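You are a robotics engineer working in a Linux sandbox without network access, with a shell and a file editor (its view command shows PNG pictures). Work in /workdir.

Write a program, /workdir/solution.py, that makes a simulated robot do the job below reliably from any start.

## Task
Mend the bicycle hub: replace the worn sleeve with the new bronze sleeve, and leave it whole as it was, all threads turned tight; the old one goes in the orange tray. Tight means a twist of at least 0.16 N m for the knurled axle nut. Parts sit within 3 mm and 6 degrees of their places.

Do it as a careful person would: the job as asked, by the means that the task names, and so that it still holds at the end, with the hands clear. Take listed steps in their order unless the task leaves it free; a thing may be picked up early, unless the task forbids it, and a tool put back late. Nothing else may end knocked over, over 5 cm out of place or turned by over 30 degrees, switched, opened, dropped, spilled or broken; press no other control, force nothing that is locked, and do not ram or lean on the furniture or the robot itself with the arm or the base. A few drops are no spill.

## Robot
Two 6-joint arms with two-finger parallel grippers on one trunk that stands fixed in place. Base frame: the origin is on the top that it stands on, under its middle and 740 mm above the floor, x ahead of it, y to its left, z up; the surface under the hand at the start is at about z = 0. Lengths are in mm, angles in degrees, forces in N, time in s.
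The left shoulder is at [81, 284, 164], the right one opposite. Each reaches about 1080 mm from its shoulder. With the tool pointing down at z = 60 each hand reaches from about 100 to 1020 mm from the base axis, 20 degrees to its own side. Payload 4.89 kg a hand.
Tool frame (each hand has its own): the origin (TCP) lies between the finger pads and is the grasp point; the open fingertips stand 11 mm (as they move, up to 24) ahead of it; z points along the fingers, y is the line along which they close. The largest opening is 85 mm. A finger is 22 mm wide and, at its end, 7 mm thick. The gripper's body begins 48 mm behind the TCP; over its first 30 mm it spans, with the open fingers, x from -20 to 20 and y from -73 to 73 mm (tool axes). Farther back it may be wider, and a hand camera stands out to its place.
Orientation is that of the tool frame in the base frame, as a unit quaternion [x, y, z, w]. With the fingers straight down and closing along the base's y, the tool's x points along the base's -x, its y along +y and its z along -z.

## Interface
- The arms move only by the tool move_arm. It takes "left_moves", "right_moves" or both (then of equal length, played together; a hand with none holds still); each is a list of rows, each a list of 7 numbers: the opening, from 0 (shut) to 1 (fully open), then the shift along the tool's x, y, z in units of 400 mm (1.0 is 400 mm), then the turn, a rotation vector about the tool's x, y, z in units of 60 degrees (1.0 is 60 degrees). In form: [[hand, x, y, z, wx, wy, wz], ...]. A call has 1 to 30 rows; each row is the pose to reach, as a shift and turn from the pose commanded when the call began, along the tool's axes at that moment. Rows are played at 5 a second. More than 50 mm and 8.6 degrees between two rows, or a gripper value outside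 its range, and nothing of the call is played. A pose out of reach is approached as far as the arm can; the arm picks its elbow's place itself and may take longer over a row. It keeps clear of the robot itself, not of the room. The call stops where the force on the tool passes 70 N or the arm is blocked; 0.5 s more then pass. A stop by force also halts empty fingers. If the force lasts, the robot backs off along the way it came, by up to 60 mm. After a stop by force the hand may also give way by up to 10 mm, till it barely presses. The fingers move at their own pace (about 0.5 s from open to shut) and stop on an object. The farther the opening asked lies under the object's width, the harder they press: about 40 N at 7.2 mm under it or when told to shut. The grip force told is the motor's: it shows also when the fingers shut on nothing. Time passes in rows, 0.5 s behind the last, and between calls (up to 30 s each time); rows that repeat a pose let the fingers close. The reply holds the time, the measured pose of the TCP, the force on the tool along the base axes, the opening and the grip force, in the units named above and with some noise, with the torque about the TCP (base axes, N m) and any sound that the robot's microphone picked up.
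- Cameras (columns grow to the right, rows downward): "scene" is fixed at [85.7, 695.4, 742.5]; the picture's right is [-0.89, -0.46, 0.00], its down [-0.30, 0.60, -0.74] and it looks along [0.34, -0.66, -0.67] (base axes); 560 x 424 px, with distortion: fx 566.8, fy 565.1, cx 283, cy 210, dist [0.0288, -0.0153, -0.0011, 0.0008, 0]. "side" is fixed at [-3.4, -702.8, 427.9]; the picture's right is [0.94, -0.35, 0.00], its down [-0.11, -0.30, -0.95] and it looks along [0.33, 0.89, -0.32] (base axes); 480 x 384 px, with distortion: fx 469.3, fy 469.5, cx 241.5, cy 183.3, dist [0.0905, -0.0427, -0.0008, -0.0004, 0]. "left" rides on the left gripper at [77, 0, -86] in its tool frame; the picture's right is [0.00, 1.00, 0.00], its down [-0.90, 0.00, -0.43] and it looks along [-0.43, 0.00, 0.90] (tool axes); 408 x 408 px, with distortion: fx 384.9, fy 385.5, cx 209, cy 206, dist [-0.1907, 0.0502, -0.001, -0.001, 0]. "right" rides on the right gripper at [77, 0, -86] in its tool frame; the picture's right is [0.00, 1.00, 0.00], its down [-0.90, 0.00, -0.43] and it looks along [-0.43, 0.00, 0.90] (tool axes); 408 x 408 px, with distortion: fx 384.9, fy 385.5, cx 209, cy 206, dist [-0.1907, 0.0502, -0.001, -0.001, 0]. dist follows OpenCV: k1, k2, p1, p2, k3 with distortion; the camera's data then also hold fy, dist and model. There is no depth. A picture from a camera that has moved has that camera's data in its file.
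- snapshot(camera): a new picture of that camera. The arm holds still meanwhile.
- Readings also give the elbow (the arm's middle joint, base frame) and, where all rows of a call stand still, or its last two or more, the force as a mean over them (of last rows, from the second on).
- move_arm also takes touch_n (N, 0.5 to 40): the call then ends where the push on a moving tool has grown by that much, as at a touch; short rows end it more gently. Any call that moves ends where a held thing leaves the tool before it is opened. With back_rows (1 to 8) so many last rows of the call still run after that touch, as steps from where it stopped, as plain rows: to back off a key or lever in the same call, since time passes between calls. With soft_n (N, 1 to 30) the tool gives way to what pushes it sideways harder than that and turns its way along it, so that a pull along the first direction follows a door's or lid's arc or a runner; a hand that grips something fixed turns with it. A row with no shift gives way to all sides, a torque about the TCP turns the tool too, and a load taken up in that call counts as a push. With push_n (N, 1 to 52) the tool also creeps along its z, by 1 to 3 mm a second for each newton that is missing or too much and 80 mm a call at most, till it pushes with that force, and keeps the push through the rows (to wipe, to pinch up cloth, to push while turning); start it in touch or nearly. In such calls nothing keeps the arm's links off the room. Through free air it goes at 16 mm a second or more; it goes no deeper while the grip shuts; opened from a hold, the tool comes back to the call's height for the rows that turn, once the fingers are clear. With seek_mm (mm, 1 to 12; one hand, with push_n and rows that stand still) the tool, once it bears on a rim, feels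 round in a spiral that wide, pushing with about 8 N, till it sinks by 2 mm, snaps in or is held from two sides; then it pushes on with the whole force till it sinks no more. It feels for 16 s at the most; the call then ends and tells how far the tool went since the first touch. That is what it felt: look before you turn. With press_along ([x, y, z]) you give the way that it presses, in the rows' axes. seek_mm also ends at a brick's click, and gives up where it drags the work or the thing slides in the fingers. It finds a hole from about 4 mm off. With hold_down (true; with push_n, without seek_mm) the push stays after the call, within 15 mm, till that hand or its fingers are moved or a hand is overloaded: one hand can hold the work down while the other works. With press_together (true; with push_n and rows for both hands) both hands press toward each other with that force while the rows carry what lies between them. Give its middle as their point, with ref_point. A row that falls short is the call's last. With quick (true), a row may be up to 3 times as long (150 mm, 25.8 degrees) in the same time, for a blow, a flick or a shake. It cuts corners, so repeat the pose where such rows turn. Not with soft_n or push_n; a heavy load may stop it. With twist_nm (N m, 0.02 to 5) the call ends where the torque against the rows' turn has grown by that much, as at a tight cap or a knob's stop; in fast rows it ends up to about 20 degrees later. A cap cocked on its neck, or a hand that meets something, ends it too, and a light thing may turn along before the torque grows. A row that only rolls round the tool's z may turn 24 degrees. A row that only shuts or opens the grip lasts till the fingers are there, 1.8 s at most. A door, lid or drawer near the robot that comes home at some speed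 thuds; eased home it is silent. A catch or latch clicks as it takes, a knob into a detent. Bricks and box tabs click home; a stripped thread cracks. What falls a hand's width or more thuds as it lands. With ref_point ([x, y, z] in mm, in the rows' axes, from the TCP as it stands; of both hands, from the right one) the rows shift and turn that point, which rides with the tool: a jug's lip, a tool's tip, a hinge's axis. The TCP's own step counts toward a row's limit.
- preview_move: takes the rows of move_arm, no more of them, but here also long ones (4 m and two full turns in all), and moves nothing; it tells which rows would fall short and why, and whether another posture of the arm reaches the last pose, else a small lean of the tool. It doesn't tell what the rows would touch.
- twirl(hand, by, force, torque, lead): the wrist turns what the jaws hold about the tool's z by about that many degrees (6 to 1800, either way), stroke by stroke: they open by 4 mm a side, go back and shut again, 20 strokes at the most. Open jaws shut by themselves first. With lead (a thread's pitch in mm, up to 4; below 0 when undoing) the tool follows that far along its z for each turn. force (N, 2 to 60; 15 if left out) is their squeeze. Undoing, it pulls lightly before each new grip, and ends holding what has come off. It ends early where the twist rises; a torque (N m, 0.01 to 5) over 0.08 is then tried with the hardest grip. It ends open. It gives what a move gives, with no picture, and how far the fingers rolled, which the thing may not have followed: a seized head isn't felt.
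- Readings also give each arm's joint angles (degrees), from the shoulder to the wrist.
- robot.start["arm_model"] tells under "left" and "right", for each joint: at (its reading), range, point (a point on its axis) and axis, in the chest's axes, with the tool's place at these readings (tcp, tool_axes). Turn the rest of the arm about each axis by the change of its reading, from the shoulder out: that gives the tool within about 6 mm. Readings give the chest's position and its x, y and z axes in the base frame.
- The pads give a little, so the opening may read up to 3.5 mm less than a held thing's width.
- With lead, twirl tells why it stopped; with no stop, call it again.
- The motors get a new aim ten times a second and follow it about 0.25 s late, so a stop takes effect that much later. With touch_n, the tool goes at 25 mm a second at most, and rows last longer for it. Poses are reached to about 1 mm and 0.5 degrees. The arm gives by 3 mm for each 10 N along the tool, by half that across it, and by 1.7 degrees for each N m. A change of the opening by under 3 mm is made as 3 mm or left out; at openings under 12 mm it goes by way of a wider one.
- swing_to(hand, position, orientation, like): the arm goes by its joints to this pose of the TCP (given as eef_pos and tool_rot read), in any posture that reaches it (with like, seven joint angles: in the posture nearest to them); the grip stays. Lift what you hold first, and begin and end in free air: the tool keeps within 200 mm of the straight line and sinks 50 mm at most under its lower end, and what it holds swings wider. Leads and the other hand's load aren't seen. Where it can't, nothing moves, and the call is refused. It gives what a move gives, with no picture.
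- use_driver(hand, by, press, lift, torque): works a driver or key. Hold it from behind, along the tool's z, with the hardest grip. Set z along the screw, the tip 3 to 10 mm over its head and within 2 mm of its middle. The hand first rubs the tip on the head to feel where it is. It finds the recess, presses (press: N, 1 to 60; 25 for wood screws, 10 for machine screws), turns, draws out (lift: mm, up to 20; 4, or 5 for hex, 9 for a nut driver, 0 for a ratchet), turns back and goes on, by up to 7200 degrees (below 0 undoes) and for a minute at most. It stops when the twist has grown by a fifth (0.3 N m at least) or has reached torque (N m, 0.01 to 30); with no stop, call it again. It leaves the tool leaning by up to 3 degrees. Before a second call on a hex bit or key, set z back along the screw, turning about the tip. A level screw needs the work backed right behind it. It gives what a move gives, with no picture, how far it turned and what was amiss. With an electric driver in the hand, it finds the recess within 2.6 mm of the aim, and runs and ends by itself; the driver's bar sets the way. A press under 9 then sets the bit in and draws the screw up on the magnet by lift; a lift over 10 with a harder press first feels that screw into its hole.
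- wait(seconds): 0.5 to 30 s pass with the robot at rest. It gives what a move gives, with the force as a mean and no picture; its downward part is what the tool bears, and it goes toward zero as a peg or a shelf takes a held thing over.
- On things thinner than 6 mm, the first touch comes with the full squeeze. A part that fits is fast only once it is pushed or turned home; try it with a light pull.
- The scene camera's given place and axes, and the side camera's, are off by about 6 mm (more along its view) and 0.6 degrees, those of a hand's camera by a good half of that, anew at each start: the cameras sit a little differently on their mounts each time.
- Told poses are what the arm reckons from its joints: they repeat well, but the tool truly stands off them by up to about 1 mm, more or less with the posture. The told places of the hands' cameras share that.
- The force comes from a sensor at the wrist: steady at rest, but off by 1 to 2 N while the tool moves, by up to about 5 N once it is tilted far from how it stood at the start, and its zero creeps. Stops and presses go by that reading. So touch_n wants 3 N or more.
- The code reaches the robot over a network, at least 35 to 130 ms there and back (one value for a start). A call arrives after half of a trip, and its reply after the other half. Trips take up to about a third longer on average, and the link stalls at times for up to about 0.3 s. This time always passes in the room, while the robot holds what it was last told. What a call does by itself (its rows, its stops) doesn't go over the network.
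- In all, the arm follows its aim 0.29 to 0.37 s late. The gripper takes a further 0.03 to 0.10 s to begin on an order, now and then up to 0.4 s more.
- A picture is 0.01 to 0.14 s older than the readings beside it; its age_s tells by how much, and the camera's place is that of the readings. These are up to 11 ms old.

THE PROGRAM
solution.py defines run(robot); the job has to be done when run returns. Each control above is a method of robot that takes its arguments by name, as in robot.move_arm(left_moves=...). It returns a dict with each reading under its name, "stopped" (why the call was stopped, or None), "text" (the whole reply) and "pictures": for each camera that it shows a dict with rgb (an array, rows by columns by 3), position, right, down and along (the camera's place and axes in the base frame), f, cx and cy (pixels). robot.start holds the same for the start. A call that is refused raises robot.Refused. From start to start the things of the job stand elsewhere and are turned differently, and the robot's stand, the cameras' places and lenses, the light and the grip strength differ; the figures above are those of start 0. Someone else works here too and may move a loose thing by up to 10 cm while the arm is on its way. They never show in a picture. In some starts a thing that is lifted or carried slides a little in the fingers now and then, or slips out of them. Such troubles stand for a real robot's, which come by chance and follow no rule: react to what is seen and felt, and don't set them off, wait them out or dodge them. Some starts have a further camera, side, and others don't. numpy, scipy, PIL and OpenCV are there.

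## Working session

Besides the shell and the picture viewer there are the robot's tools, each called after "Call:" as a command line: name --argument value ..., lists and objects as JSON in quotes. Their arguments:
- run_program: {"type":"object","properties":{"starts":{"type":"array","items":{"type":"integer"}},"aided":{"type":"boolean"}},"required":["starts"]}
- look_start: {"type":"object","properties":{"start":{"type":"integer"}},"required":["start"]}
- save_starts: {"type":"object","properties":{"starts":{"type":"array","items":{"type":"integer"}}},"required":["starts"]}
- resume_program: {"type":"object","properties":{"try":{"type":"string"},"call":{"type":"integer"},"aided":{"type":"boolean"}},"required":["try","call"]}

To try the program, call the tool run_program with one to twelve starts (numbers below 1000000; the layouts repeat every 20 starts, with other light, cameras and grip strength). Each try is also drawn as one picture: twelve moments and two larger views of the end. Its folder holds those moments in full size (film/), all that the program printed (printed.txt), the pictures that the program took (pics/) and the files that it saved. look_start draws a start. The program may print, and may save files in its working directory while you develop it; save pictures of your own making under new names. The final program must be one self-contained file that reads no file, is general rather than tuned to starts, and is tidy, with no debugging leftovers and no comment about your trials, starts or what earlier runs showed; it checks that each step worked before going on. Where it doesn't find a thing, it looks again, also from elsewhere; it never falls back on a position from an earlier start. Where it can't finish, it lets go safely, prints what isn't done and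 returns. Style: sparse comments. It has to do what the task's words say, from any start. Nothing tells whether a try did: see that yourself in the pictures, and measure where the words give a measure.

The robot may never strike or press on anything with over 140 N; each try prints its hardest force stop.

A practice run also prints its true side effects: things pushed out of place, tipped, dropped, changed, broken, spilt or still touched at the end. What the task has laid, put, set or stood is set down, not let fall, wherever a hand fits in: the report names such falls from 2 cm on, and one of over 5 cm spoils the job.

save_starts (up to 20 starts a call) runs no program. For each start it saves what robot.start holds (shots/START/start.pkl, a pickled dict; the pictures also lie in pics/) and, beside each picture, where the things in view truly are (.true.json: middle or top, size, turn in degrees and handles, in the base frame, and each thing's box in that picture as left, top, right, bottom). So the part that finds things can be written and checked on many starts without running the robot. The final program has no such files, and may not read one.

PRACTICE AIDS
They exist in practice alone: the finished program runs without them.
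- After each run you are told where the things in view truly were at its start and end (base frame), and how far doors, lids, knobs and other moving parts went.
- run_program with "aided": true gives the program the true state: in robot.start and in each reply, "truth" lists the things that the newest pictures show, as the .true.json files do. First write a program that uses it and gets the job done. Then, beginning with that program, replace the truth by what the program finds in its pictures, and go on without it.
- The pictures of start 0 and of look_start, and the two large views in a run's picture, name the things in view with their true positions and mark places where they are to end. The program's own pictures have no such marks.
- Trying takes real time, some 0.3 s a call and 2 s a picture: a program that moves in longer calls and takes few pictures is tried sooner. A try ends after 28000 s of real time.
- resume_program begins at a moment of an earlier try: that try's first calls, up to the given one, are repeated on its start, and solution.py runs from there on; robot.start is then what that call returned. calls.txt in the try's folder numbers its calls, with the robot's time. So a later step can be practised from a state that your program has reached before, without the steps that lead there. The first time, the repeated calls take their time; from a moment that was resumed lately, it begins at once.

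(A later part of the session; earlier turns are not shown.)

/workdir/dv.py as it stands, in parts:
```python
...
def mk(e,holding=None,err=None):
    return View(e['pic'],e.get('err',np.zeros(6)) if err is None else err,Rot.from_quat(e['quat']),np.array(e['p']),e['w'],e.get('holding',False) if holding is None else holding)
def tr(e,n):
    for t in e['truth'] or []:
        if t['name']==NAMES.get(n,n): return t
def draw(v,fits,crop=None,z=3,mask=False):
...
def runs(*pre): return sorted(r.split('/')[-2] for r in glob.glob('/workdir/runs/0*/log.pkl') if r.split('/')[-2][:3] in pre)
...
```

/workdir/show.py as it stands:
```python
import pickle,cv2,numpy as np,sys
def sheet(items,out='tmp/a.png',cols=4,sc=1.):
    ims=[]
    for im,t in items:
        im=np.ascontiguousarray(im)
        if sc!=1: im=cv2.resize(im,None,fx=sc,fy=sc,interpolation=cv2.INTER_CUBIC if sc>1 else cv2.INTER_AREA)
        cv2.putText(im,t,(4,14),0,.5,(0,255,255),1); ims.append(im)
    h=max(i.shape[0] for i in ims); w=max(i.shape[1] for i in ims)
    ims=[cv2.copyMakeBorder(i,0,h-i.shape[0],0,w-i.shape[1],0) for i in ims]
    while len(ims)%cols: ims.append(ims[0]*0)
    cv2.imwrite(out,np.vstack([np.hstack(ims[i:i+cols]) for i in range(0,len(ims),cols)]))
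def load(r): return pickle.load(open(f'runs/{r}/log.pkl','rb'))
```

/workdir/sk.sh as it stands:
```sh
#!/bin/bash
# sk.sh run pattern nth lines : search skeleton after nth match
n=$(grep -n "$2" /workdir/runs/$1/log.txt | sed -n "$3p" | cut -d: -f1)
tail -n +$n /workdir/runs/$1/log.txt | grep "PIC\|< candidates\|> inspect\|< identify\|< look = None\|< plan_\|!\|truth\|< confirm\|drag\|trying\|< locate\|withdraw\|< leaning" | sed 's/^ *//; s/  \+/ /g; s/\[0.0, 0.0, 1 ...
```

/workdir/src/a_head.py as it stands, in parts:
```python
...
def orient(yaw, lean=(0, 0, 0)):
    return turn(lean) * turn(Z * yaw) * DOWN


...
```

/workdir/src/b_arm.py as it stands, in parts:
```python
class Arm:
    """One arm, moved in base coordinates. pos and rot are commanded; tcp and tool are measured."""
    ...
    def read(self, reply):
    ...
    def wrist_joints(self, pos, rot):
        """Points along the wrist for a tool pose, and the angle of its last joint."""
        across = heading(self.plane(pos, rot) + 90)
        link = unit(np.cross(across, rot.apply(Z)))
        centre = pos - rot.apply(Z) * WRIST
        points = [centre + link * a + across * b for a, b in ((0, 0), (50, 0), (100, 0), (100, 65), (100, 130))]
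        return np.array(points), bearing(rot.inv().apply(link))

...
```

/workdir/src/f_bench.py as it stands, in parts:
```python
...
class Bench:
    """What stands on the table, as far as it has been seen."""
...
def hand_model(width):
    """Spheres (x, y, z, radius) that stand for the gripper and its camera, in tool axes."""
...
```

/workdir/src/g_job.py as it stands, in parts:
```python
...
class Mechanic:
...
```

```bash
cd /workdir; cat src/c_shape.py src/d_view.py src/e_find.py; cat dv.py
```

```text
def frame(axis):
    return turn(swing(Z, axis) if axis[2] > -0.9999 else X * 180).as_matrix()


def ring(radius, z, spacing):
    a = np.linspace(0, 2 * np.pi, int(2 * np.pi * radius / spacing) + 4, endpoint=False)
    return np.c_[radius * np.cos(a), radius * np.sin(a), np.full(len(a), z)]


def lattice(low, high, spacing):
    sides = [np.linspace(a, b, int(np.ceil(abs(b - a) / spacing)) + 1) for a, b in zip(low, high)]
    return np.stack(np.meshgrid(*sides), axis=-1).reshape(-1, 3)


class Shape:
    """A turned part: bands of (bottom, top, outer radius, bore radius) and marks of (height, radius).

    Its own axes have their origin at half its height. Teeth stand out from the widest band.
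    """

    def __init__(self, bands, marks=(), teeth=0.0):
        bands = np.array(bands, float)
        self.height = bands[:, 1].max()
        self.bands = bands - [self.height / 2, self.height / 2, 0, 0]
        self.solid = self.bands.copy()
        self.solid[bands[:, 2].argmax(), 2] += teeth
        self.radius = self.solid[:, 2].max()
        self.skin = np.concatenate([ring(r, z, 8) for low, high, r, _ in self.solid
                                    for z in np.linspace(low, high, int((high - low) / 12) + 2)])
        self.rims = [(z - self.height / 2, r, 1, -1) for z, r in marks]
        for band in self.bands:
            for end, face in ((0, -1), (1, 1)):
                shared = self.bands[self.bands[:, 1 - end] == band[end], 2:]
                for r, limit in ((band[2], -0.5 if band[1] - band[0] < 3.5 else -1), (band[3], 0)):
                    if r > 0 and r not in shared:
                        self.rims.append((band[end], r, face, limit))

    @staticmethod
    def gap(points, bands):
        """Distance from the bands, below 0 inside them."""
        r, z = norm(points[..., :2], axis=-1)[..., None], points[..., 2:]
        low, high, outer, bore = bands.T
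        up, out = np.maximum(low - z, z - high), np.maximum(r - outer, bore - r)
        return np.where((up > 0) & (out > 0), np.sqrt(up * up + out * out), np.maximum(up, out)).min(axis=-1)

    def distance(self, points, centre, axis):
        return self.gap((points - centre) @ frame(axis), self.solid)

    def solids(self, centre, axis, grown=0.0):
        return [centre + np.concatenate([ring(r + grown, z, 4) for z in (low - grown, high + grown)]) @ frame(axis).T
                for low, high, r, _ in self.solid]

    def rest_height(self, axis):
        """How far the centre stands above the lowest point."""
        return (self.solid[:, 2:3] * norm(axis[:2]) - self.solid[:, :2] * axis[2]).max()

    def outline(self, eye, spacing):
        """Points and tangents of the edges that are seen from eye."""
        points = [ring(r, z, spacing) for z, r, face, limit in self.rims if face * unit(eye - Z * z)[2] >= limit]
        tangents = [np.cross(Z, p) / norm(p[0, :2]) for p in points]
        for low, high, r, _ in self.bands:
            if norm(eye[:2]) > r + 1 and high - low > 3.5:
                z = np.arange(low + spacing / 2, high, spacing)
                for side in (1, -1):
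                    edge = heading(bearing(eye) + side * np.degrees(np.arccos(r / norm(eye[:2]))))
                    points.append(edge * r + np.outer(z, Z))
                    tangents.append(np.tile(Z, (len(z), 1)))
        points, tangents = np.concatenate(points), np.concatenate(tangents)
        rays = (eye - points) / norm(eye - points, axis=1)[:, None]
        way = points[:, None] + rays[:, None] * np.arange(0.9, self.height + self.radius, 2.0)[:, None]
        seen = self.gap(way, self.bands).min(axis=1) > -0.15
        return points[seen], tangents[seen]


class Part:
    """A loose part. seat: height of its foot on the hub. width, above: its grip along the axis, with the
    TCP that far above its foot. waist: (height, half length, diameter) of the band for other grips.
    sure: the share of its edges that a picture has to confirm."""

    def __init__(self, name, shape, seat, width, above, waist, sure, two_way=False, hues=None):
        self.name, self.shape, self.width, self.sure, self.two_way, self.hues = name, shape, width, sure, two_way, hues
        self.home = seat + shape.height / 2
        self.above = above - shape.height / 2
        self.waist = (waist[0] - shape.height / 2, *waist[1:])
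        self.centre, self.axis = None, Z

    @property
    def tilt(self):
        return angle_between(self.axis, Z)


def make_parts():
    nut = Shape([(0, 4, 10.4, 5.1), (4, 15, 13.45, 5.1)])
    sprocket = Shape([(0, 4.5, 16.9, 5.3), (4.5, 7.5, 30.4, 5.3), (7.5, 20, 14.5, 5.3)], teeth=3.6)
    bearing = Shape([(0, 12, 15.5, 5.5)], [(z, r) for z in (0, 12) for r in (8.6, 13.1)])
    shell = Shape([(0, 6.3, 22.7, 20.4), (6.3, 9.2, 27.9, 20.4), (9.2, 53.4, 22.3, 20.4), (53.4, 56.3, 27.9, 5.4),
                   (56.3, 65, 21.3, 5.4), (65, 68, 21.3, 17.5)])
    sleeve = Shape([(0, 36, 16.55, 8.7)], [(z, 16.55) for z in (9, 18, 27)])
    return (Part('axle nut', nut, 140, 27, 26, (9.5, 5.5, 27), 0.5),
            Part('sprocket', sprocket, 119, 29, 32.5, (6, 1.5, 67), 0.19),
            Part('bearing', bearing, 107, 31, 28.5, (6, 6, 31), 0.55, two_way=True),
            Part('hub shell', shell, 42, 42, 80.5, (31.3, 22, 44), 0.26),
            Part('worn sleeve', sleeve, 54, 33, 49.5, (18, 18, 33), 0.5, two_way=True, hues=(8, 29)),
            Part('bronze sleeve', sleeve, 54, 33, 49.5, (18, 18, 33), 0.5, two_way=True, hues=(29, 62)))


STACK = Shape([(0, 3, 27.9, 0), (3, 47.6, 22.2, 0), (47.6, 50.6, 27.9, 0), (50.6, 74, 21, 0), (74, 77, 30.3, 0),
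               (77, 89.5, 14.6, 0), (94.5, 105.5, 13.45, 5.1)])
STACK_MIDDLE = 155 - STACK.height / 2
HOLDER_POST = Shape([(0, 10, 22.5, 0), (10, 20, 17.5, 0), (20, 26, 8.5, 0), (26, AXLE_TOP - 32, 5, 0)])
POST_MIDDLE = AXLE_TOP - HOLDER_POST.height / 2
ARM_BASE = Shape([(0, 230, 80, 0)])


def is_green(hsv):
    return (hsv[..., 0] > 66) & (hsv[..., 0] < 175) & (hsv[..., 1] > 0.07)


def is_red(hsv, limit=13):
    return (wrap(hsv[..., 0]) > -15) & (wrap(hsv[..., 0]) < limit) & (hsv[..., 1] > 0.25)


def is_orange(hsv):
    return (hsv[..., 0] > 12.5) & (hsv[..., 0] < 30) & (hsv[..., 1] > 0.45) & (hsv[..., 2] > 0.3)


def disc(radius):
    return cv2.getStructuringElement(cv2.MORPH_ELLIPSE, (int(radius) * 2 + 1,) * 2)


def outlines(mask):
    return cv2.findContours(np.uint8(mask), cv2.RETR_EXTERNAL, cv2.CHAIN_APPROX_SIMPLE)[0]


class View:
    """A picture without its lens distortion, with its edge strength for each edge direction."""
    BINS = 12

    def __init__(self, picture, error, tool, tcp, width, holding):
        rgb, self.f = picture['rgb'], picture['f']
        self.centre = np.array(rgb.shape[1::-1]) * 0.56
        self.size = tuple(int(v) for v in self.centre * 2)
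        lens = np.array([[self.f, 0, picture['cx']], [0, picture.get('fy', self.f), picture['cy']], [0, 0, 1]])
        flat = np.array([[self.f, 0, self.centre[0]], [0, self.f, self.centre[1]], [0, 0, 1]])
        dist = np.array(picture.get('dist', [0] * 5), float)
        maps = cv2.initUndistortRectifyMap(lens, dist, None, flat, self.size, cv2.CV_32FC1)
        self.rgb = cv2.remap(rgb, *maps, cv2.INTER_CUBIC, borderMode=cv2.BORDER_REPLICATE)
        self.valid = cv2.erode(cv2.remap(np.ones(rgb.shape[:2], np.uint8), *maps, cv2.INTER_NEAREST),
                               np.ones((5, 5)), borderValue=0)
        axes = np.array([picture[key] for key in ('right', 'down', 'along')], float).T
        self.told = np.array(picture['position'], float), Rot.from_matrix(axes).as_matrix()
        self.correct(error)
        self.valid[self.cover(tcp + tool.apply(corners) for corners in finger_boxes(width, holding))] = 0
        tone = cv2.GaussianBlur(np.log(self.rgb.astype(np.float32) + 25), (0, 0), 0.8)
        self.gx, self.gy = (cv2.Sobel(tone, cv2.CV_32F, *d, scale=1 / 8) for d in ((1, 0), (0, 1)))
        self.hsv = cv2.cvtColor(cv2.GaussianBlur(self.rgb, (0, 0), 1).astype(np.float32) / 255, cv2.COLOR_RGB2HSV)
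        tint, green = tone[..., ::2] - tone[..., 1:2], is_green(self.hsv) & (self.valid > 0)
        table = np.median(tint[green], axis=0) if green.mean() > 0.03 else np.array([-0.13, -0.18])
        self.foreign = norm(cv2.GaussianBlur(tint, (0, 0), 0.7) - table, axis=2) > 0.55 * norm(table)
        self.stray = self.bare = self.empty = np.zeros_like(green)
        self.maps = {}

    def pose(self, error):
        eye, axes = self.told
        return eye + axes @ error[:3], axes @ turn(error[3:]).as_matrix()

    def correct(self, error):
        self.eye, self.axes = self.pose(error)

    def project(self, points, pose=None):
        eye, axes = pose or (self.eye, self.axes)
        local = (points - eye) @ axes
        return local[..., :2] / np.maximum(local[..., 2:], 5) * self.f + self.centre

    def on_plane(self, pixels, z):
        rays = np.insert((np.asarray(pixels) - self.centre) / self.f, 2, 1, axis=-1) @ self.axes.T
        return self.eye + rays * (z - self.eye[2]) / np.minimum(rays[..., 2:], -1e-3)

    def scale(self, point):
        return self.f / max((point - self.eye) @ self.axes[:, 2], 20)

    def lookup(self, image, points):
        u, v = np.moveaxis(np.clip(np.round(self.project(points)), 0, np.subtract(self.size, 1)).astype(int), -1, 0)
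        return image[v, u]

    def cover(self, solids):
        """The pixels on which convex solids, each given by its corners, are seen."""
        mask = np.zeros(self.size[::-1], np.uint8)
        for corners in solids:
            if ((corners - self.eye) @ self.axes[:, 2]).max() > 5:
                cv2.fillConvexPoly(mask, cv2.convexHull(np.int32(self.project(corners).round())), 1)
        return mask > 0

    def shows(self, points):
        return self.lookup(self.valid, points) > 0

    def evidence(self, slack):
        """Per edge direction and pixel: up to about 1 for an edge within slack pixels, below 0 for none."""
        if slack not in self.maps:
            layers = []
            for angle in np.arange(self.BINS) * np.pi / self.BINS:
                c, s = np.float32([np.cos(angle), np.sin(angle)])
                edge = np.abs(self.gx * c + self.gy * s) - np.abs(self.gy * c - self.gx * s)
                edge = np.maximum(edge.max(axis=2), 0)
                edge = edge / (cv2.dilate(edge, np.ones((3, 3))) + EDGE_FLOOR)
                edge = cv2.dilate(edge, disc(slack))
                layers.append((edge * 1.7 - 0.55) * self.valid)
            self.maps[slack] = np.array(layers, np.float32)
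        return self.maps[slack]

    def edges(self, shape, centre, axis, spacing):
        """The shape's visible edge points (from its centre), their normals in the picture, their lengths."""
        axes = frame(axis)
        points, tangents = shape.outline((self.eye - centre) @ axes, spacing)
        points = points @ axes.T
        along = self.project(centre + points + tangents @ axes.T * 0.5) - self.project(centre + points)
        length = norm(along, axis=1) + 1e-6
        return points, along[:, ::-1] * [1, -1] / length[:, None], length * 2 * spacing / self.scale(centre)

    def match(self, points, normals, reach):
        """The strongest edge across each point within reach pixels: its place and a weight."""
        pixels = self.project(points)
        steps = np.arange(-reach - 0.5, reach + 0.75, 0.25)
        u, v = np.float32(np.moveaxis(pixels[:, None] + normals[:, None] * steps[:, None], -1, 0))
        gx, gy = (cv2.remap(g, u, v, cv2.INTER_CUBIC) for g in (self.gx, self.gy))
        nx, ny = normals.T[:, :, None, None]
        edge = norm(gx * nx + gy * ny, axis=2) - 0.5 * norm(gy * nx - gx * ny, axis=2)
        peak = (edge[:, 1:-1] >= edge[:, :-2]) & (edge[:, 1:-1] >= edge[:, 2:])
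        edge = np.maximum(edge[:, 1:-1], 0) * peak
        edge = edge / (edge + 3 * EDGE_FLOOR) * np.exp(-0.5 * (steps[1:-1] / reach) ** 2)
        return pixels + normals * steps[1:-1][edge.argmax(axis=1), None], edge.max(axis=1) * self.shows(points)


def finger_boxes(width, holding):
    """Corners of boxes that cover what the fingers hide, in tool axes."""
    tip, inner = fingertip(width), max(width / 2 - (0 if holding else 2), 0)
    boxes = [(12, inner, inner + 10, tip - 40, tip + 1.5), (12, inner + 5, inner + 18, tip - 45, tip - 4),
             (17, min(inner, 24), inner + 30, -55, tip - 38)]
    return [np.array([(x, side * y, z) for x in (half, 6 if holding else -half) for y in (near, far)
                      for z in (back, front)]) for half, near, far, back, front in boxes for side in (1, -1)]


def fingertip(width):
    return 24 - 57 + np.sqrt(57 ** 2 - (max(width - 12, 0) / 2) ** 2)


def scores(shape, views, centres, axis, slack):
    """Length (mm) of the shape's edges that the views confirm, less those they deny, for each centre."""
    middle, total = centres.mean(axis=0), np.zeros(len(centres))
    for view in views:
        pixels = int(round(slack * view.scale(middle)))
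        points, normals, length = view.edges(shape, middle, axis, max(1.5, 2 * slack))
        layer = np.round(np.arctan2(normals[:, 1], normals[:, 0]) / np.pi * View.BINS).astype(int) % View.BINS
        local = np.float32((centres - view.eye) @ view.axes).T[:, :, None] + np.float32(points @ view.axes).T[:, None]
        zoom = view.f / np.maximum(local[2], 5)
        u, v = (np.clip(local[k] * zoom + np.float32(view.centre[k] + 0.5), 0, view.size[k] - 1).astype(np.int32)
                for k in (0, 1))
        total += view.evidence(pixels)[layer, v, u] @ length
    return total / len(views)


def align(shape, views, place, spread, reaches=(3, 2, 1.5)):
    """Fit the parameters of place(x) -> (centre, axis, camera error or None) to the edges in the views."""
    x = np.zeros(len(spread))
    for reach in reaches:
        centre, axis, error = place(x)
        pairs = []
        for view in views:
            if error is not None:
                view.correct(error)
            points, normals, length = view.edges(shape, centre, axis, 1.5)
            if len(points):
                pixels, weight = view.match(centre + points, normals, reach)
                pairs.append((view, points, pixels, normals * (weight * np.sqrt(length / 1.5))[:, None]))

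        def misfit(y, first=axis):
            centre, axis, error = place(y)
            spin = turn(swing(first, axis))
            return np.concatenate([y / spread] + [
                ((view.project(centre + spin.apply(points), None if error is None else view.pose(error))
                  - pixels) * normals).sum(axis=1) for view, points, pixels, normals in pairs])

        x = least_squares(misfit, x, x_scale=spread, loss='soft_l1', f_scale=0.4, max_nfev=12).x
    return x


Sighting = namedtuple('Sighting', 'score quality centre axis')
NOTHING = Sighting(0, 0, np.zeros(3), Z)


def sighting(shape, views, centre, axis):
    """quality is the score's share of the edge length; edges that are out of sight count for nothing."""
    score = scores(shape, views, centre[None], axis, 0.3)[0]
    length = np.mean([view.edges(shape, centre, axis, 1.5)[2].sum() for view in views])
    return Sighting(score, score / length, centre, axis)


def best_places(shape, views, centres, axis, slack, tile=80.0):
    """The best of the centres in each tile of space."""
    tiles = np.unique(np.floor((centres - centres.min(axis=0)) / tile), axis=0, return_inverse=True)[1].ravel()
    for k in range(tiles.max() + 1):
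        group = centres[tiles == k]
        score = scores(shape, views, group, axis, slack)
        yield Sighting(score.max(), 0, group[score.argmax()], axis)


def strongest(found):
    return max(found, key=lambda seen: seen.score, default=NOTHING)


def leaders(found, count, apart=6.0, turned=25.0):
    kept = []
    for one in sorted(found, key=lambda s: -s.score):
        if all(norm(one.centre - s.centre) > apart or angle_between(one.axis, s.axis) > turned for s in kept):
            kept.append(one)
        if len(kept) == count:
            break
    return kept


def polish(shape, views, centre, axis, reach, resting):
    """Fit a pose closely. A resting part keeps its height and its tilt."""
    around = np.array([reach, reach, 0 if resting else reach])
    if resting:
        axes = [axis] if abs(axis[2]) > 0.99 else [turn(Z * a).apply(axis) for a in (-6, 0, 6)]
    else:
        axes = [axis] + [frame(axis) @ unit(Z + heading(a) * 0.16) for a in range(0, 360, 60)]
    centres = lattice(centre - around, centre + around, 1.0 if resting else 1.5)
    _, _, centre, axis = strongest(s for a in axes for s in best_places(shape, views, centres, a, 0.7))
    if resting:
        def place(x):
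            return centre + at(x, 0), turn(Z * x[2]).apply(axis), None
        x = align(shape, views, place, np.array([2.0, 2, 5]))
    else:
        def place(x):
            return centre + x[:3], frame(axis) @ turn(at(x[3:], 0)).apply(Z), None
        x = align(shape, views, place, np.array([3.0, 3, 3, 8, 8]), (4, 3, 2, 1.5))
    return sighting(shape, views, *place(x)[:2])


def resting_axes(part, step):
    axes = [Z] if part.two_way else [Z, -Z]
    if part.shape.radius < 2 * part.shape.height * 0.8 or part.two_way:
        axes += [heading(a) for a in range(0, 180 if part.two_way else 360, step)]
    return axes


def any_axes(part):
    k = np.arange(110) + 0.5
    z, a = 1 - k / 55, np.radians(137.5 * k)
    axes = np.c_[np.sqrt(1 - z * z) * np.cos(a), np.sqrt(1 - z * z) * np.sin(a), z]
    return axes[z > 0] if part.two_way else axes


def misfit_area(shape, views, seen):
    """Bare ground inside a sighting's silhouette and stray pixels just outside it, as a share of the silhouette."""
    wrong = area = 0
    for view in views:
        inside, border, around = (view.cover(shape.solids(seen.centre, seen.axis, grown)) for grown in (0, 1.5, 6))
        wrong += (inside & view.bare).sum() + (around & ~border & view.stray).sum()
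        area += (inside & (view.valid > 0)).sum()
    return wrong / max(area, 1)


def occupied(views, points):
    return ~np.any([view.lookup(view.empty, points) for view in views], axis=0)


def has_colour(part, views, seen):
    """Views along the axis are left out, because an end face may glare."""
    views = [view for view in views if 18 < angle_between(view.eye - seen.centre, seen.axis) < 162]
    if part.hues is None or not views:
        return True
    points = seen.centre + part.shape.skin * 0.8 @ frame(seen.axis).T
    hue, saturation, _ = np.concatenate([view.lookup(view.hsv, points[view.shows(points)]) for view in views]).T
    hue = hue[saturation > 0.36]
    return len(hue) > 0.3 * len(saturation) and part.hues[0] < np.median(hue) < part.hues[1]

import sys,pickle,cv2,numpy as np,glob,time
for f in ('a_head','b_arm','c_shape','d_view','e_find','f_bench','g_job','k_const'): exec(open(f'/workdir/src/{f}.py').read())
from show import sheet,load
np.set_printoptions(precision=1,suppress=True,linewidth=200)
NAMES = dict(zip(['axle nut', 'sprocket', 'bearing', 'hub shell', 'worn sleeve', 'bronze sleeve'],
                 ['knurled axle nut', 'sprocket', 'sealed bearing', 'hub shell', 'worn sleeve', 'bronze sleeve']))
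def mk(e,holding=None,err=None):
    return View(e['pic'],e.get('err',np.zeros(6)) if err is None else err,Rot.from_quat(e['quat']),np.array(e['p']),e['w'],e.get('holding',False) if holding is None else holding)
def tr(e,n):
    for t in e['truth'] or []:
        if t['name']==NAMES.get(n,n): return t
def draw(v,fits,crop=None,z=3,mask=False):
    im=v.rgb[:,:,::-1].copy()
    if mask: im[v.valid==0]=im[v.valid==0]//2+np.uint8([90,0,90])
    im=cv2.resize(im,None,fx=z,fy=z,interpolation=cv2.INTER_CUBIC)
    for k,(sh,c,a) in enumerate(fits):
        if sh is None: continue
        p,n,l=v.edges(sh,c,a,2.)
        for u in v.project(c+p): cv2.circle(im,tuple(np.int32(((u+.5)*z-.5)*16)),16 if z>1 else 4,[(0,0,255),(255,255,0),(0,255,0)][k%3],-1,cv2.LINE_AA,4)
    if crop:
        u=(v.project(fits[0][1])*z).astype(int); r=crop
        im=cv2.copyMakeBorder(im,r,r,r,r,0); u=np.clip(u,0,np.array(v.size)*z).astype(int); im=im[u[1]:u[1]+2*r,u[0]:u[0]+2*r]
    return im
def runs(*pre): return sorted(r.split('/')[-2] for r in glob.glob('/workdir/runs/0*/log.pkl') if r.split('/')[-2][:3] in pre)
def part(n): return PARTS[NAMES.get(n,n)]
class FakeArm:
    pass
def mech(r,e,B=None):
    B=B or pickle.load(open(f'/workdir/runs/{r}/bench.pkl','rb'))
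    m=Mechanic.__new__(Mechanic); m.parts=make_parts(); b=m.bench=Bench(m.parts,B['bases'])
    b.hub,b.green,b.seen=B['hub'],B['green'].copy(),B['seen'].copy()
    b.tray=Box(*B['tray']); b.leaflet=B['leaflet'] and Box(*B['leaflet']); b.holder=[Box(*h) for h in B['holder']]
    for p in m.parts: p.centre,p.axis=e['parts'][p.name]
    m.by={p.name:p for p in m.parts}; m.held=None; m.last_seen={}; m.put_down_yaw={}
    a=m.arm=Arm.__new__(Arm); a.base=B['bases'][0]; a.side='left'; a.reaches=lambda *a:True
    return m
```

```bash
cd /workdir; rm -f tmp/a.png; python -c "
import glob,cv2,numpy as np
ims=[]
for k in range(20):
    i=cv2.imread(f'shots/{k}/pics/000_scene.png'); i=cv2.resize(i,(400,300)); cv2.putText(i,str(k),(5,25),0,0.9,(0,255,255),2); ims.append(i)
cv2.imwrite('tmp/a.png',np.vstack([np.hstack(ims[j:j+5]) for j in range(0,20,5)]))
"
```

```text
(no output)
```

View /workdir/tmp/a.png

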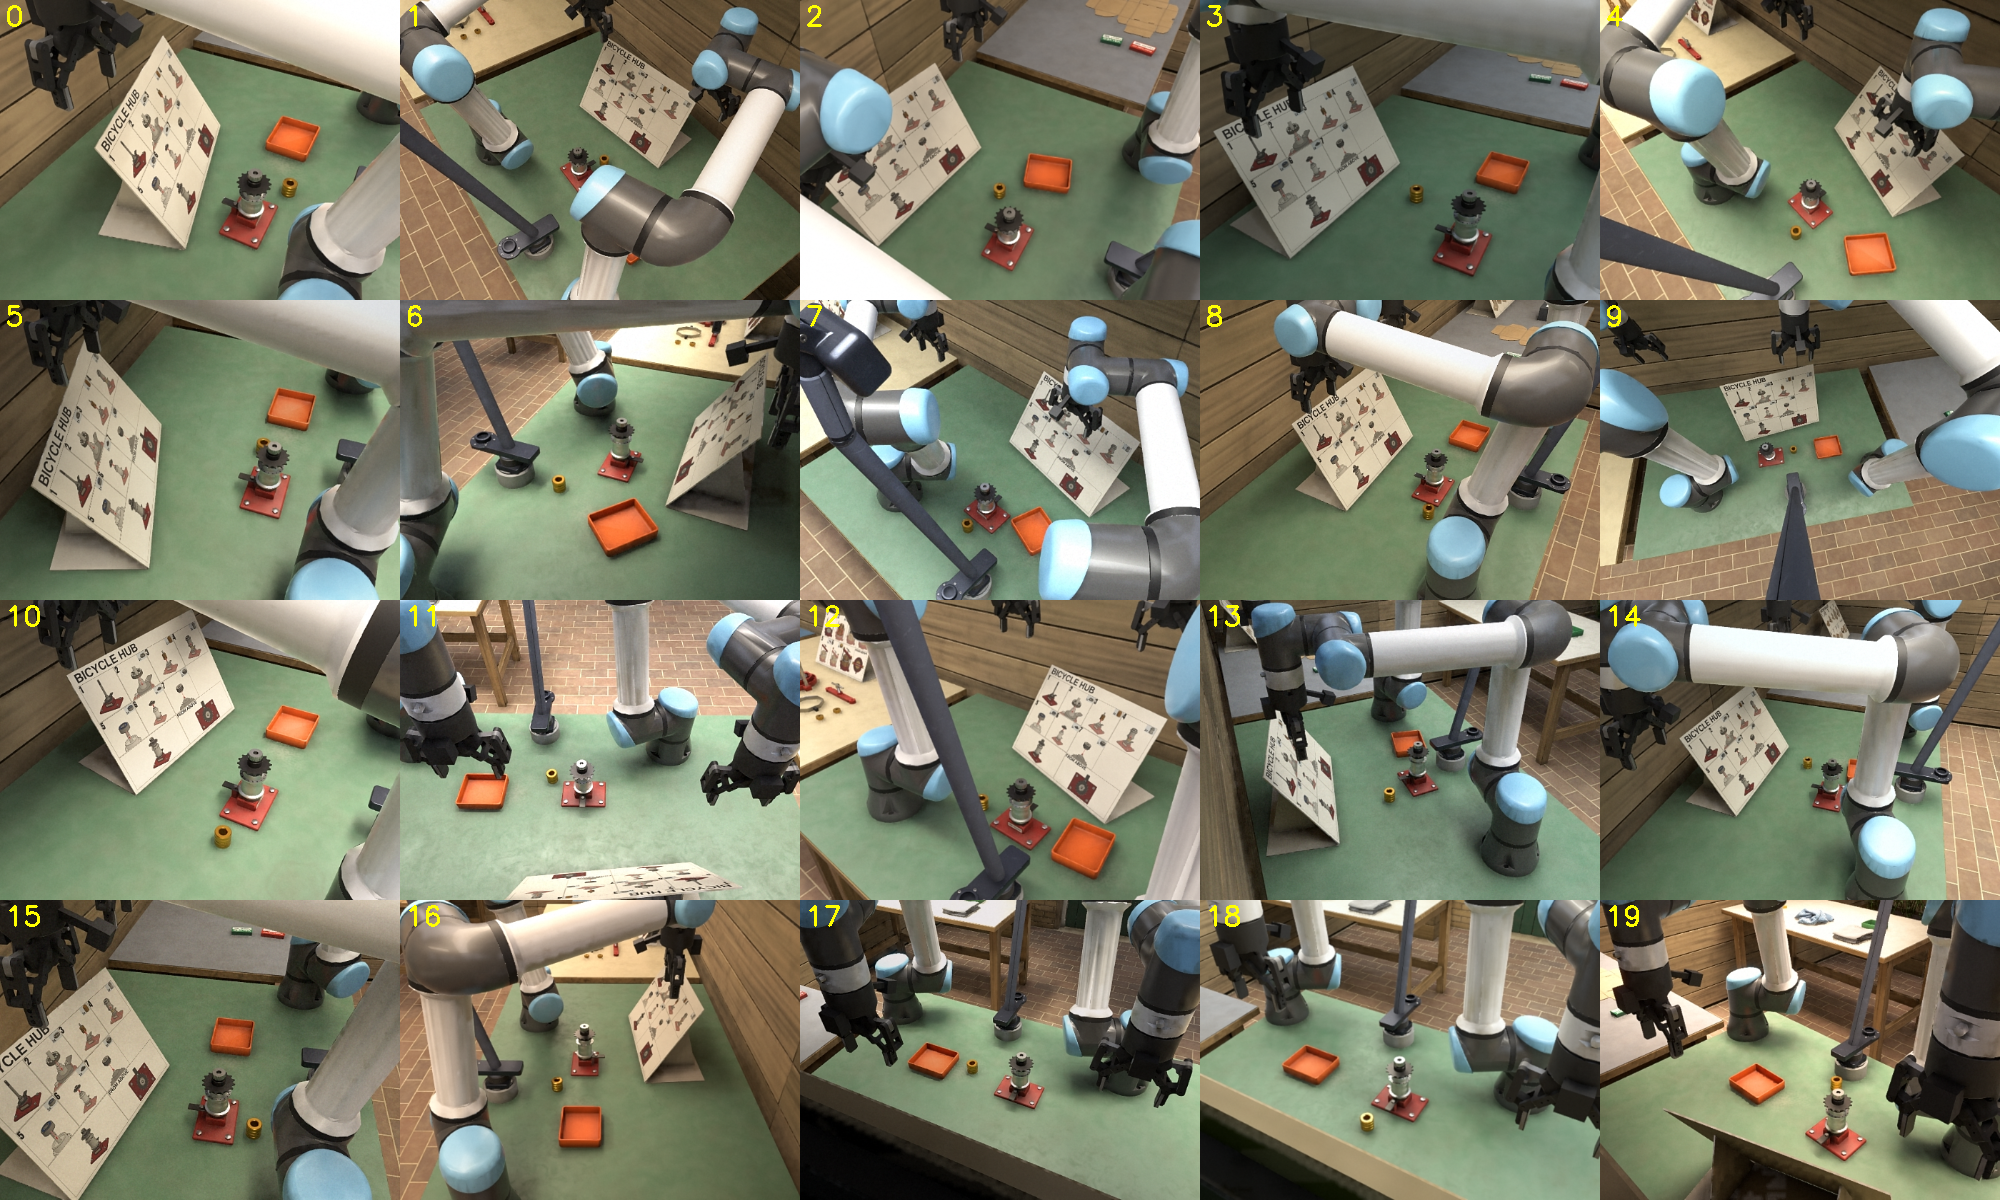

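```bash
cd /workdir; export OMP_NUM_THREADS=1 OPENBLAS_NUM_THREADS=1; cat > tmp/wall.py <<'E'
exec(open('dv.py').read())
import re
seen=set()
for r in runs('014','015','016','017'):
    k=int(r.split('start')[1])%20
    B=pickle.load(open(f'runs/{r}/bench.pkl','rb'))
    g=cv2.morphologyEx(np.uint8(B['green']),cv2.MORPH_OPEN,np.ones((9,9)))>0
    C=Bench.CELLS
    prof=[]
    for y in (-400,-250,-100,100,250,400,550):
        j=int((y+700)/4); col=np.nonzero(g[:,j])[0]
        prof.append(int(C[col.max(),0,0]) if len(col) else -1)
    raw=C[B['green'].any(axis=1),0,0].max()
    # farthest wrist/hand x in log
    m=Mechanic.__new__(Mechanic); a=Arm.__new__(Arm); a.base=B['bases'][0]
    best=[]
    for l in open(f'runs/{r}/log.txt'):
        q=re.search(r'#(\d+) t\d+ l .*p\[([^\]]*)\] R\((-?\d+) \[([^\]]*)\]',l)
        if q:
            p=np.array(q[2].split(),float); rot=orient(float(q[3]),np.array(q[4].split(),float))
            s=hand_model(85); x=max((p+rot.apply(s[:,:3]))[:,0].max()+0,((p+rot.apply(s[:,:3]))[:,0]+s[:,3]).max()); w=a.wrist_joints(p,rot)[0][:,0].max()+62
            best.append((round(max(x,w)),int(q[1]),round(x),round(w)))
    print(k,r,prof,'raw',raw,'leaf',B['leaflet'] and round(B['leaflet'][0][0]+130),'max',max(best),'survey',max(b for b in best if b[1]<50),flush=True)
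E
timeout 500 python -u tmp/wall.py | sort -n
```

```text
0 016_start20 [432, 536, 444, 768, 768, 596, 380] raw 768.0 leaf 624 max (677, 11, 649, 677) survey (677, 11, 649, 677)
1 014_start1 [432, 544, 596, 480, 456, 432, 380] raw 768.0 leaf 688 max (680, 10, 652, 680) survey (680, 10, 652, 680)
1 015_start1 [432, 540, 596, 480, 456, 432, 376] raw 768.0 leaf 688 max (680, 10, 652, 680) survey (680, 10, 652, 680)
1 016_start21 [440, 544, 608, 484, 464, 436, 392] raw 772.0 leaf 693 max (680, 12, 652, 680) survey (680, 12, 652, 680)
2 014_start2 [436, 544, 544, 572, 680, 600, 380] raw 764.0 leaf 786 max (680, 10, 652, 680) survey (680, 10, 652, 680)
2 015_start2 [440, 544, 544, 576, 684, 600, 380] raw 772.0 leaf 788 max (680, 10, 652, 680) survey (680, 10, 652, 680)
2 016_start22 [452, 524, 544, 572, 696, 600, 380] raw 788.0 leaf 785 max (681, 11, 653, 681) survey (681, 11, 653, 681)
3 015_start3 [820, 772, 660, 740, 672, 776, 820] raw 876.0 leaf None max (691, 62, 671, 691) survey (680, 10, 652, 680)
4 016_start24 [456, 528, 572, 476, 524, 596, 380] raw 764.0 leaf 722 max (680, 11, 652, 680) survey (680, 11, 652, 680)
6 016_start26 [432, 532, 596, 768, 768, 408, 380] raw 768.0 leaf 632 max (680, 11, 652, 680) survey (680, 11, 652, 680)
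6 017_start46 [452, 536, 604, 768, 768, 412, 384] raw 768.0 leaf 634 max (680, 12, 652, 680) survey (680, 12, 652, 680)
7 016_start27 [452, 544, 412, 448, 476, 600, 384] raw 720.0 leaf 677 max (681, 12, 652, 681) survey (681, 12, 652, 681)
7 017_start47 [432, 540, 416, 448, 476, 600, 404] raw 716.0 leaf 678 max (681, 12, 652, 681) survey (681, 12, 652, 681)
8 016_start28 [768, 768, 764, 768, 768, 768, 768] raw 772.0 leaf 660 max (739, 359, 713, 739) survey (680, 11, 652, 680)
8 017_start48 [472, 540, 432, 768, 768, 604, 384] raw 768.0 leaf 656 max (680, 11, 652, 680) survey (680, 11, 652, 680)
9 016_start29 [540, 568, 372, 716, 716, 596, 424] raw 720.0 leaf 571 max (677, 11, 649, 677) survey (677, 11, 649, 677)
9 017_start49 [452, 528, 380, 716, 716, 648, 388] raw 720.0 leaf 566 max (680, 11, 652, 680) survey (680, 11, 652, 680)
10 016_start30 [452, 484, 504, 532, 796, 608, 384] raw 800.0 leaf 736 max (680, 11, 652, 680) survey (680, 11, 652, 680)
11 014_start11 [436, 536, 592, 492, 476, 460, 376] raw 768.0 leaf 707 max (680, 10, 652, 680) survey (680, 10, 652, 680)
11 015_start11 [432, 536, 592, 492, 476, 460, 376] raw 768.0 leaf 705 max (680, 10, 652, 680) survey (680, 10, 652, 680)
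11 016_start31 [764, 764, 712, 496, 480, 464, 636] raw 780.0 leaf 707 max (743, 515, 716, 743) survey (681, 11, 652, 681)
12 015_start12 [716, 716, 716, 720, 716, 592, 428] raw 720.0 leaf 639 max (680, 10, 652, 680) survey (680, 10, 652, 680)
12 017_start32 [436, 540, 472, 716, 716, 600, 380] raw 720.0 leaf 636 max (680, 11, 652, 680) survey (680, 11, 652, 680)
13 015_start13 [668, 532, 440, 512, 668, 668, 668] raw 732.0 leaf 892 max (691, 60, 671, 691) survey (680, 10, 652, 680)
13 016_start33 [432, 528, 400, 440, 668, 600, 384] raw 668.0 leaf 647 max (676, 11, 648, 676) survey (676, 11, 648, 676)
13 017_start53 [588, 608, 396, 440, 668, 668, 668] raw 668.0 leaf 644 max (748, 670, 726, 748) survey (680, 11, 651, 680)
14 015_start14 [440, 532, 484, 500, 508, 604, 388] raw 608.0 leaf 720 max (680, 122, 651, 680) survey (679, 10, 651, 679)
14 016_start34 [768, 768, 484, 500, 768, 764, 764] raw 768.0 leaf 722 max (739, 477, 714, 739) survey (681, 12, 653, 681)
14 017_start54 [432, 544, 488, 500, 508, 600, 384] raw 652.0 leaf 722 max (680, 11, 652, 680) survey (680, 11, 652, 680)
15 015_start15 [448, 528, 592, 768, 768, 484, 380] raw 768.0 leaf 669 max (680, 10, 652, 680) survey (680, 10, 652, 680)
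15 017_start35 [768, 768, 720, 768, 768, 604, 636] raw 768.0 leaf 670 max (735, 443, 717, 735) survey (680, 11, 652, 680)
16 015_start16 [436, 536, 596, 768, 768, 416, 384] raw 768.0 leaf 652 max (680, 10, 651, 680) survey (680, 10, 651, 680)
16 017_start36 [456, 532, 596, 768, 768, 416, 384] raw 768.0 leaf 651 max (677, 11, 649, 677) survey (677, 11, 649, 677)
17 015_start17 [440, 648, 672, 516, 488, 520, 380] raw 764.0 leaf 732 max (680, 10, 652, 680) survey (680, 10, 652, 680)
17 017_start37 [432, 536, 592, 516, 488, 516, 384] raw 676.0 leaf 732 max (680, 11, 652, 680) survey (680, 11, 652, 680)
18 015_start18 [444, 524, 516, 480, 456, 588, 376] raw 760.0 leaf 711 max (680, 10, 652, 680) survey (680, 10, 652, 680)
18 017_start38 [440, 536, 520, 484, 460, 604, 384] raw 768.0 leaf 715 max (680, 11, 652, 680) survey (680, 11, 652, 680)
19 015_start19 [452, 652, 648, 768, 768, 368, 384] raw 768.0 leaf 627 max (680, 10, 652, 680) survey (680, 10, 652, 680)
19 017_start39 [440, 536, 600, 768, 768, 372, 384] raw 768.0 leaf 630 max (680, 12, 652, 680) survey (680, 12, 652, 680)
```

```bash
cd /workdir; ./sk.sh 017_start53 "DROP ('axle nut'" 1 90 150
```

```text
! bring_over_axle Slipped('the axle nut slipped out of the fingers')|! start_thread Slipped('the axle nut slipped out of the fingers')|! screw_on Slipped('the axle nut slipped out of the fingers')|the axle nut slipped out of the fingers; trying again|< look = None|P60|truth axle nut [375.0, -65.0, 8.0] tilt 180 [0.0, 15.0]|P61|P62|< leaning_poses = []|< candidates = []|< candidates = [[369.2 -62.3 15. ]]|> inspect [[369.2 -62.3 15. ], False]|P63|P64|< leaning_poses = [S(215 q0.76 [375.9 -64.8 9.2] [0.01, -0.02, -1.0]), S(161 q0.57 [376.4 -67.1 9.4] [0.09, -0.35, -0.93]), S(155 q0.58 [377.8 -65. 10|< identify = S(196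 q0.69 [376.1 -65.2 7.5] [0.0, 0.0, -1.0])|< locate = None|< plan_grip = [H(axle nut w27.0 off[-6.4 0. 19.4] ax[-0.819, 0.0, 0.574] a-125), [365.5 -71.3 23.8], R(-150 [ 28. -48. 0.])]|P65|< confirm = [375.3 -65.4 7.5]|< plan_place = [[268.5 118.5 26.1], R(-105 [-34. 9. 0.]), 90]|P66|truth axle nut [269.0, 102.0, 14.0] tilt 90 [-1.0, 29.0]|< candidates = [[270.2 101.7 15. ]]|> inspect [[270.2 101.7 15. ], False]|P67|P68|< leaning_poses = [S(129 q0.45 [270.6 100.5 14.2] [0.14, -0.0, -0.99]), S(117 q0.41 [269.3 100.1 13.2] [0.32, -0.48, -0.81]), S(132 q0.48 [269. 101.6 |< identify = S(132 q0.48 [269. 101.6 15.8] [-0.06, 0.21, -0.98])|P69|P70|P71|< leaning_poses = [S(72 q0.26 [117.4 101. 5.1] [0.09, 0.11, -0.99])]|> inspect [[117.4 101. 5.1], False]|P72|P73|< leaning_poses = [S(134 q0.47 [117.9 103.3 12.4] [0.6, -0.11, -0.79]), S(115 q0.43 [112.6 99.8 11.8] [-0.35, -0.62, -0.7]), S(133 q0.49 [117.4 102. 6|< identify = S(125 q0.44 [113.4 107. 17.5] [0.0, 0.0, -1.0])|> inspect [[169.6 108.6 23.4], False]|P74|P75|< leaning_poses = [S(144 q0.50 [184.3 101. 7.7] [0.01, -0.14, -0.99]), S(85 q0.41 [187.2 98.2 14.8] [-0.94, -0.09, -0.34])]|< identify = S(144 q0.50 [184.3 101. 7.7] [0.01, -0.14, -0.99])|< locate = None|< plan_grip = None|> drag [<axle nut [184.3 101. 7.7] [0.01, -0.14, -0.99]>]|> plan_drag [<axle nut [184.3 101. 7.7] [0.01, -0.14, -0.99]>]|< plan_drag = None|< drag = None|P76|< candidates = [[271. 103. 15.], [-51.2 321.7 15. ]]|> inspect [[271. 103. 15.], False]|P77|P78|< leaning_poses = [S(127 q0.45 [268.7 102.3 15.7] [0.25, -0.36, -0.9]), S(131 q0.46 [268.2 101.7 14.8] [-0.05, 0.05, -1.0]), S(127 q0.45 [269. 100.1 1|< identify = S(121 q0.43 [272.6 101.9 7.5] [0.0, 0.0, -1.0])|> inspect [[-51.2 321.7 15. ], False]|P79|> withdraw []|< withdraw = None|P80|< leaning_poses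 = []|< identify = S(0 q0.00 [0. 0. 0.] Z)|P81|P82|P83|< leaning_poses = []|< candidates = [[273.6 100.1 15. ]]|< candidates = [[273.5 100.3 15. ]]|< candidates = [[267.5 100. 15. ]]|P84|< candidates = [[271.8 102. 15. ]]|P85|< candidates = [[270.5 104.3 15. ]]|P86|< candidates = [[270.4 100.5 15. ], [ 4.9 339.5 15. ]]|> inspect [[ 4.9 339.5 15. ], False]|P87|P88|< leaning_poses = [S(92 q0.32 [ 9.7 362.7 33.4] [0.15, 0.05, -0.99]), S(83 q0.31 [ 9.6 363. 32.9] [0.13, -0.38, -0.91]), S(78 q0.28 [ 8.9 359.8 34.7] |< identify = S(92 q0.32 [ 9.7 362.7 33.4] [0.15, 0.05, -0.99])|< look = None|P89|< candidates = []|P90|< candidates = [[ 318.9 -458. 15. ]]|> inspect [[ 318.9 -458. 15. ], False]|< look = None|> withdraw []
```

```bash
cd /workdir; export OMP_NUM_THREADS=1 OPENBLAS_NUM_THREADS=1; grep -n -A12 "PIC 68$" runs/017_start53/log.txt | cut -c1-420; grep -n -A8 "PIC 78$" runs/017_start53/log.txt | cut -c1-420; rm -f tmp/a.png; cat > tmp/q1.py <<'E'
exec(open('dv.py').read())
r='017_start53'; L=load(r)
ims=[]
for k in (67,68,77,78,74,75):
    e=L[k]; v=mk(e); t=tr(e,'axle nut'); print(k,t)
    c=np.array(t['centre'],float) if k not in (74,75) else np.array([184.3,101,7.7])
    ims.append(draw(v,[(None,c,Z)],crop=250,z=5))
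cv2.imwrite('tmp/a.png',np.vstack([np.hstack(ims[:3]),np.hstack(ims[3:])]))
E
python tmp/q1.py
```

```text
849:      #449 PIC 68
850-         truth axle nut [269.0, 102.0, 14.0] tilt 90 [-1.0, 29.0]
851-     < look = view cpu 0.1 
852-     > identify [<axle nut None [0.0, 0.0, -1.0]>, [view, view], [270.2 101.7  15. ]]
853-      > resting_poses [<axle nut None [0.0, 0.0, -1.0]>, [view, view], [270.2 101.7  15. ], 30, 1.20]
854-      < resting_poses = [S(101 q0.52 [269.7 101.8  13.4] [-0.25, -0.97, 0.0]), S(78 q0.39 [265.5 102.8  13.4] [0.86, -0.52, 0.0]), S(91 q0.49 [269.   98.6  13.4] [0.23, 0.97, 0.0]), S(72 q0.41 [268.2 100.5   7.5] [0.0, 0.0, 1.0]), S(69 q0.41 [271.   99.6  13.4] [-0.81, 0.59, 0.0]), S(53 q0.29 [267.6 102.9  13.4] [-0.86, -0.52, 0.0])] cpu 1.5 
855-      > leaning_poses [<axle nut None [0.0, 0.0, -1.0]>, [view, view], [270.2 101.7  15. ], [20 20 18], 1.50]
856-      < leaning_poses = [S(129 q0.45 [270.6 100.5  14.2] [0.14, -0.0, -0.99]), S(117 q0.41 [269.3 100.1  13.2] [0.32, -0.48, -0.81]), S(132 q0.48 [269.  101.6  15.8] [-0.06, 0.21, -0.98]), S(117 q0.44 [271.7  99.3  12.4] [-0.32, -0.02, -0.95]), S(128 q0.47 [269.5 101.5  15.9] [0.48, 0.02, -0.88]), S(105 q0.42 [268.1 101.8  16.7] [0.84, -0.04, -0.54])] cpu 3.5 
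857-      > resting_poses [<worn sleeve [  92.4 -153.4   25.5] [0.0, 0.0, 1.0]>, [view, view], [269.  101.6  15.8], 8, 1.20]
858-      < resting_poses = [] cpu 0.6 
859-     < identify = S(132 q0.48 [269.  101.6  15.8] [-0.06, 0.21, -0.98]) cpu 5.6 
860-    < inspect = False cpu 5.9 ['<axle nut None [0.0, 0.0, -1.0]>']
861-    > look [[150.4  47.2  85. ], 330]
961:      #505 PIC 78
962-         truth axle nut [269.0, 102.0, 14.0] tilt 90 [-1.0, 29.0]
963-     < look = view cpu 0.1 
964-     > identify [<axle nut None [0.01, -0.14, -0.99]>, [view, view], [271. 103.  15.]]
965-      > resting_poses [<axle nut None [0.01, -0.14, -0.99]>, [view, view], [271. 103.  15.], 30, 1.20]
966-      < resting_poses = [S(121 q0.43 [272.6 101.9   7.5] [0.0, 0.0, -1.0]), S(97 q0.50 [269.3 101.6  13.4] [-0.3, -0.95, 0.0]), S(78 q0.40 [264.1 104.6  13.4] [0.94, -0.33, 0.0]), S(92 q0.50 [268.9  98.7  13.4] [0.22, 0.97, 0.0]), S(66 q0.33 [266.7 102.8  13.4] [0.59, -0.8, 0.0]), S(78 q0.44 [270.2  99.1   7.5] [0.0, 0.0, 1.0])] cpu 1.3 
967-      > leaning_poses [<axle nut None [0.01, -0.14, -0.99]>, [view, view], [271. 103.  15.], [20 20 18], 1.50]
968-      < leaning_poses = [S(127 q0.45 [268.7 102.3  15.7] [0.25, -0.36, -0.9]), S(131 q0.46 [268.2 101.7  14.8] [-0.05, 0.05, -1.0]), S(127 q0.45 [269.  100.1  13.3] [0.2, -0.47, -0.86]), S(108 q0.41 [269.3  99.2  16.8] [-0.35, -0.35, -0.87]), S(111 q0.43 [268.6 100.2  12.2] [0.68, -0.44, -0.58]), S(106 q0.42 [270.  101.8  17.2] [0.71, 0.15, -0.69])] cpu 2.9 
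969-      > resting_poses [<worn sleeve [  92.4 -153.4   25.5] [0.0, 0.0, 1.0]>, [view, view], [272.6 101.9   7.5], 8, 1.20]
67 {'name': 'knurled axle nut', 'centre': [269.0, 102.0, 14.0], 'size': [27.0, 27.0, 15.0], 'yaw': -15.0, 'tilt': 90, 'foot_top_z': [-1.0, 29.0]}
68 {'name': 'knurled axle nut', 'centre': [269.0, 102.0, 14.0], 'size': [27.0, 27.0, 15.0], 'yaw': -15.0, 'tilt': 90, 'foot_top_z': [-1.0, 29.0]}
77 {'name': 'knurled axle nut', 'centre': [269.0, 102.0, 14.0], 'size': [27.0, 27.0, 15.0], 'yaw': -15.0, 'tilt': 90, 'foot_top_z': [-1.0, 29.0]}
78 {'name': 'knurled axle nut', 'centre': [269.0, 102.0, 14.0], 'size': [27.0, 27.0, 15.0], 'yaw': -15.0, 'tilt': 90, 'foot_top_z': [-1.0, 29.0]}
74 {'name': 'knurled axle nut', 'centre': [269.0, 102.0, 14.0], 'size': [27.0, 27.0, 15.0], 'yaw': -15.0, 'tilt': 90, 'foot_top_z': [-1.0, 29.0]}
75 {'name': 'knurled axle nut', 'centre': [269.0, 102.0, 14.0], 'size': [27.0, 27.0, 15.0], 'yaw': -15.0, 'tilt': 90, 'foot_top_z': [-1.0, 29.0]}
```

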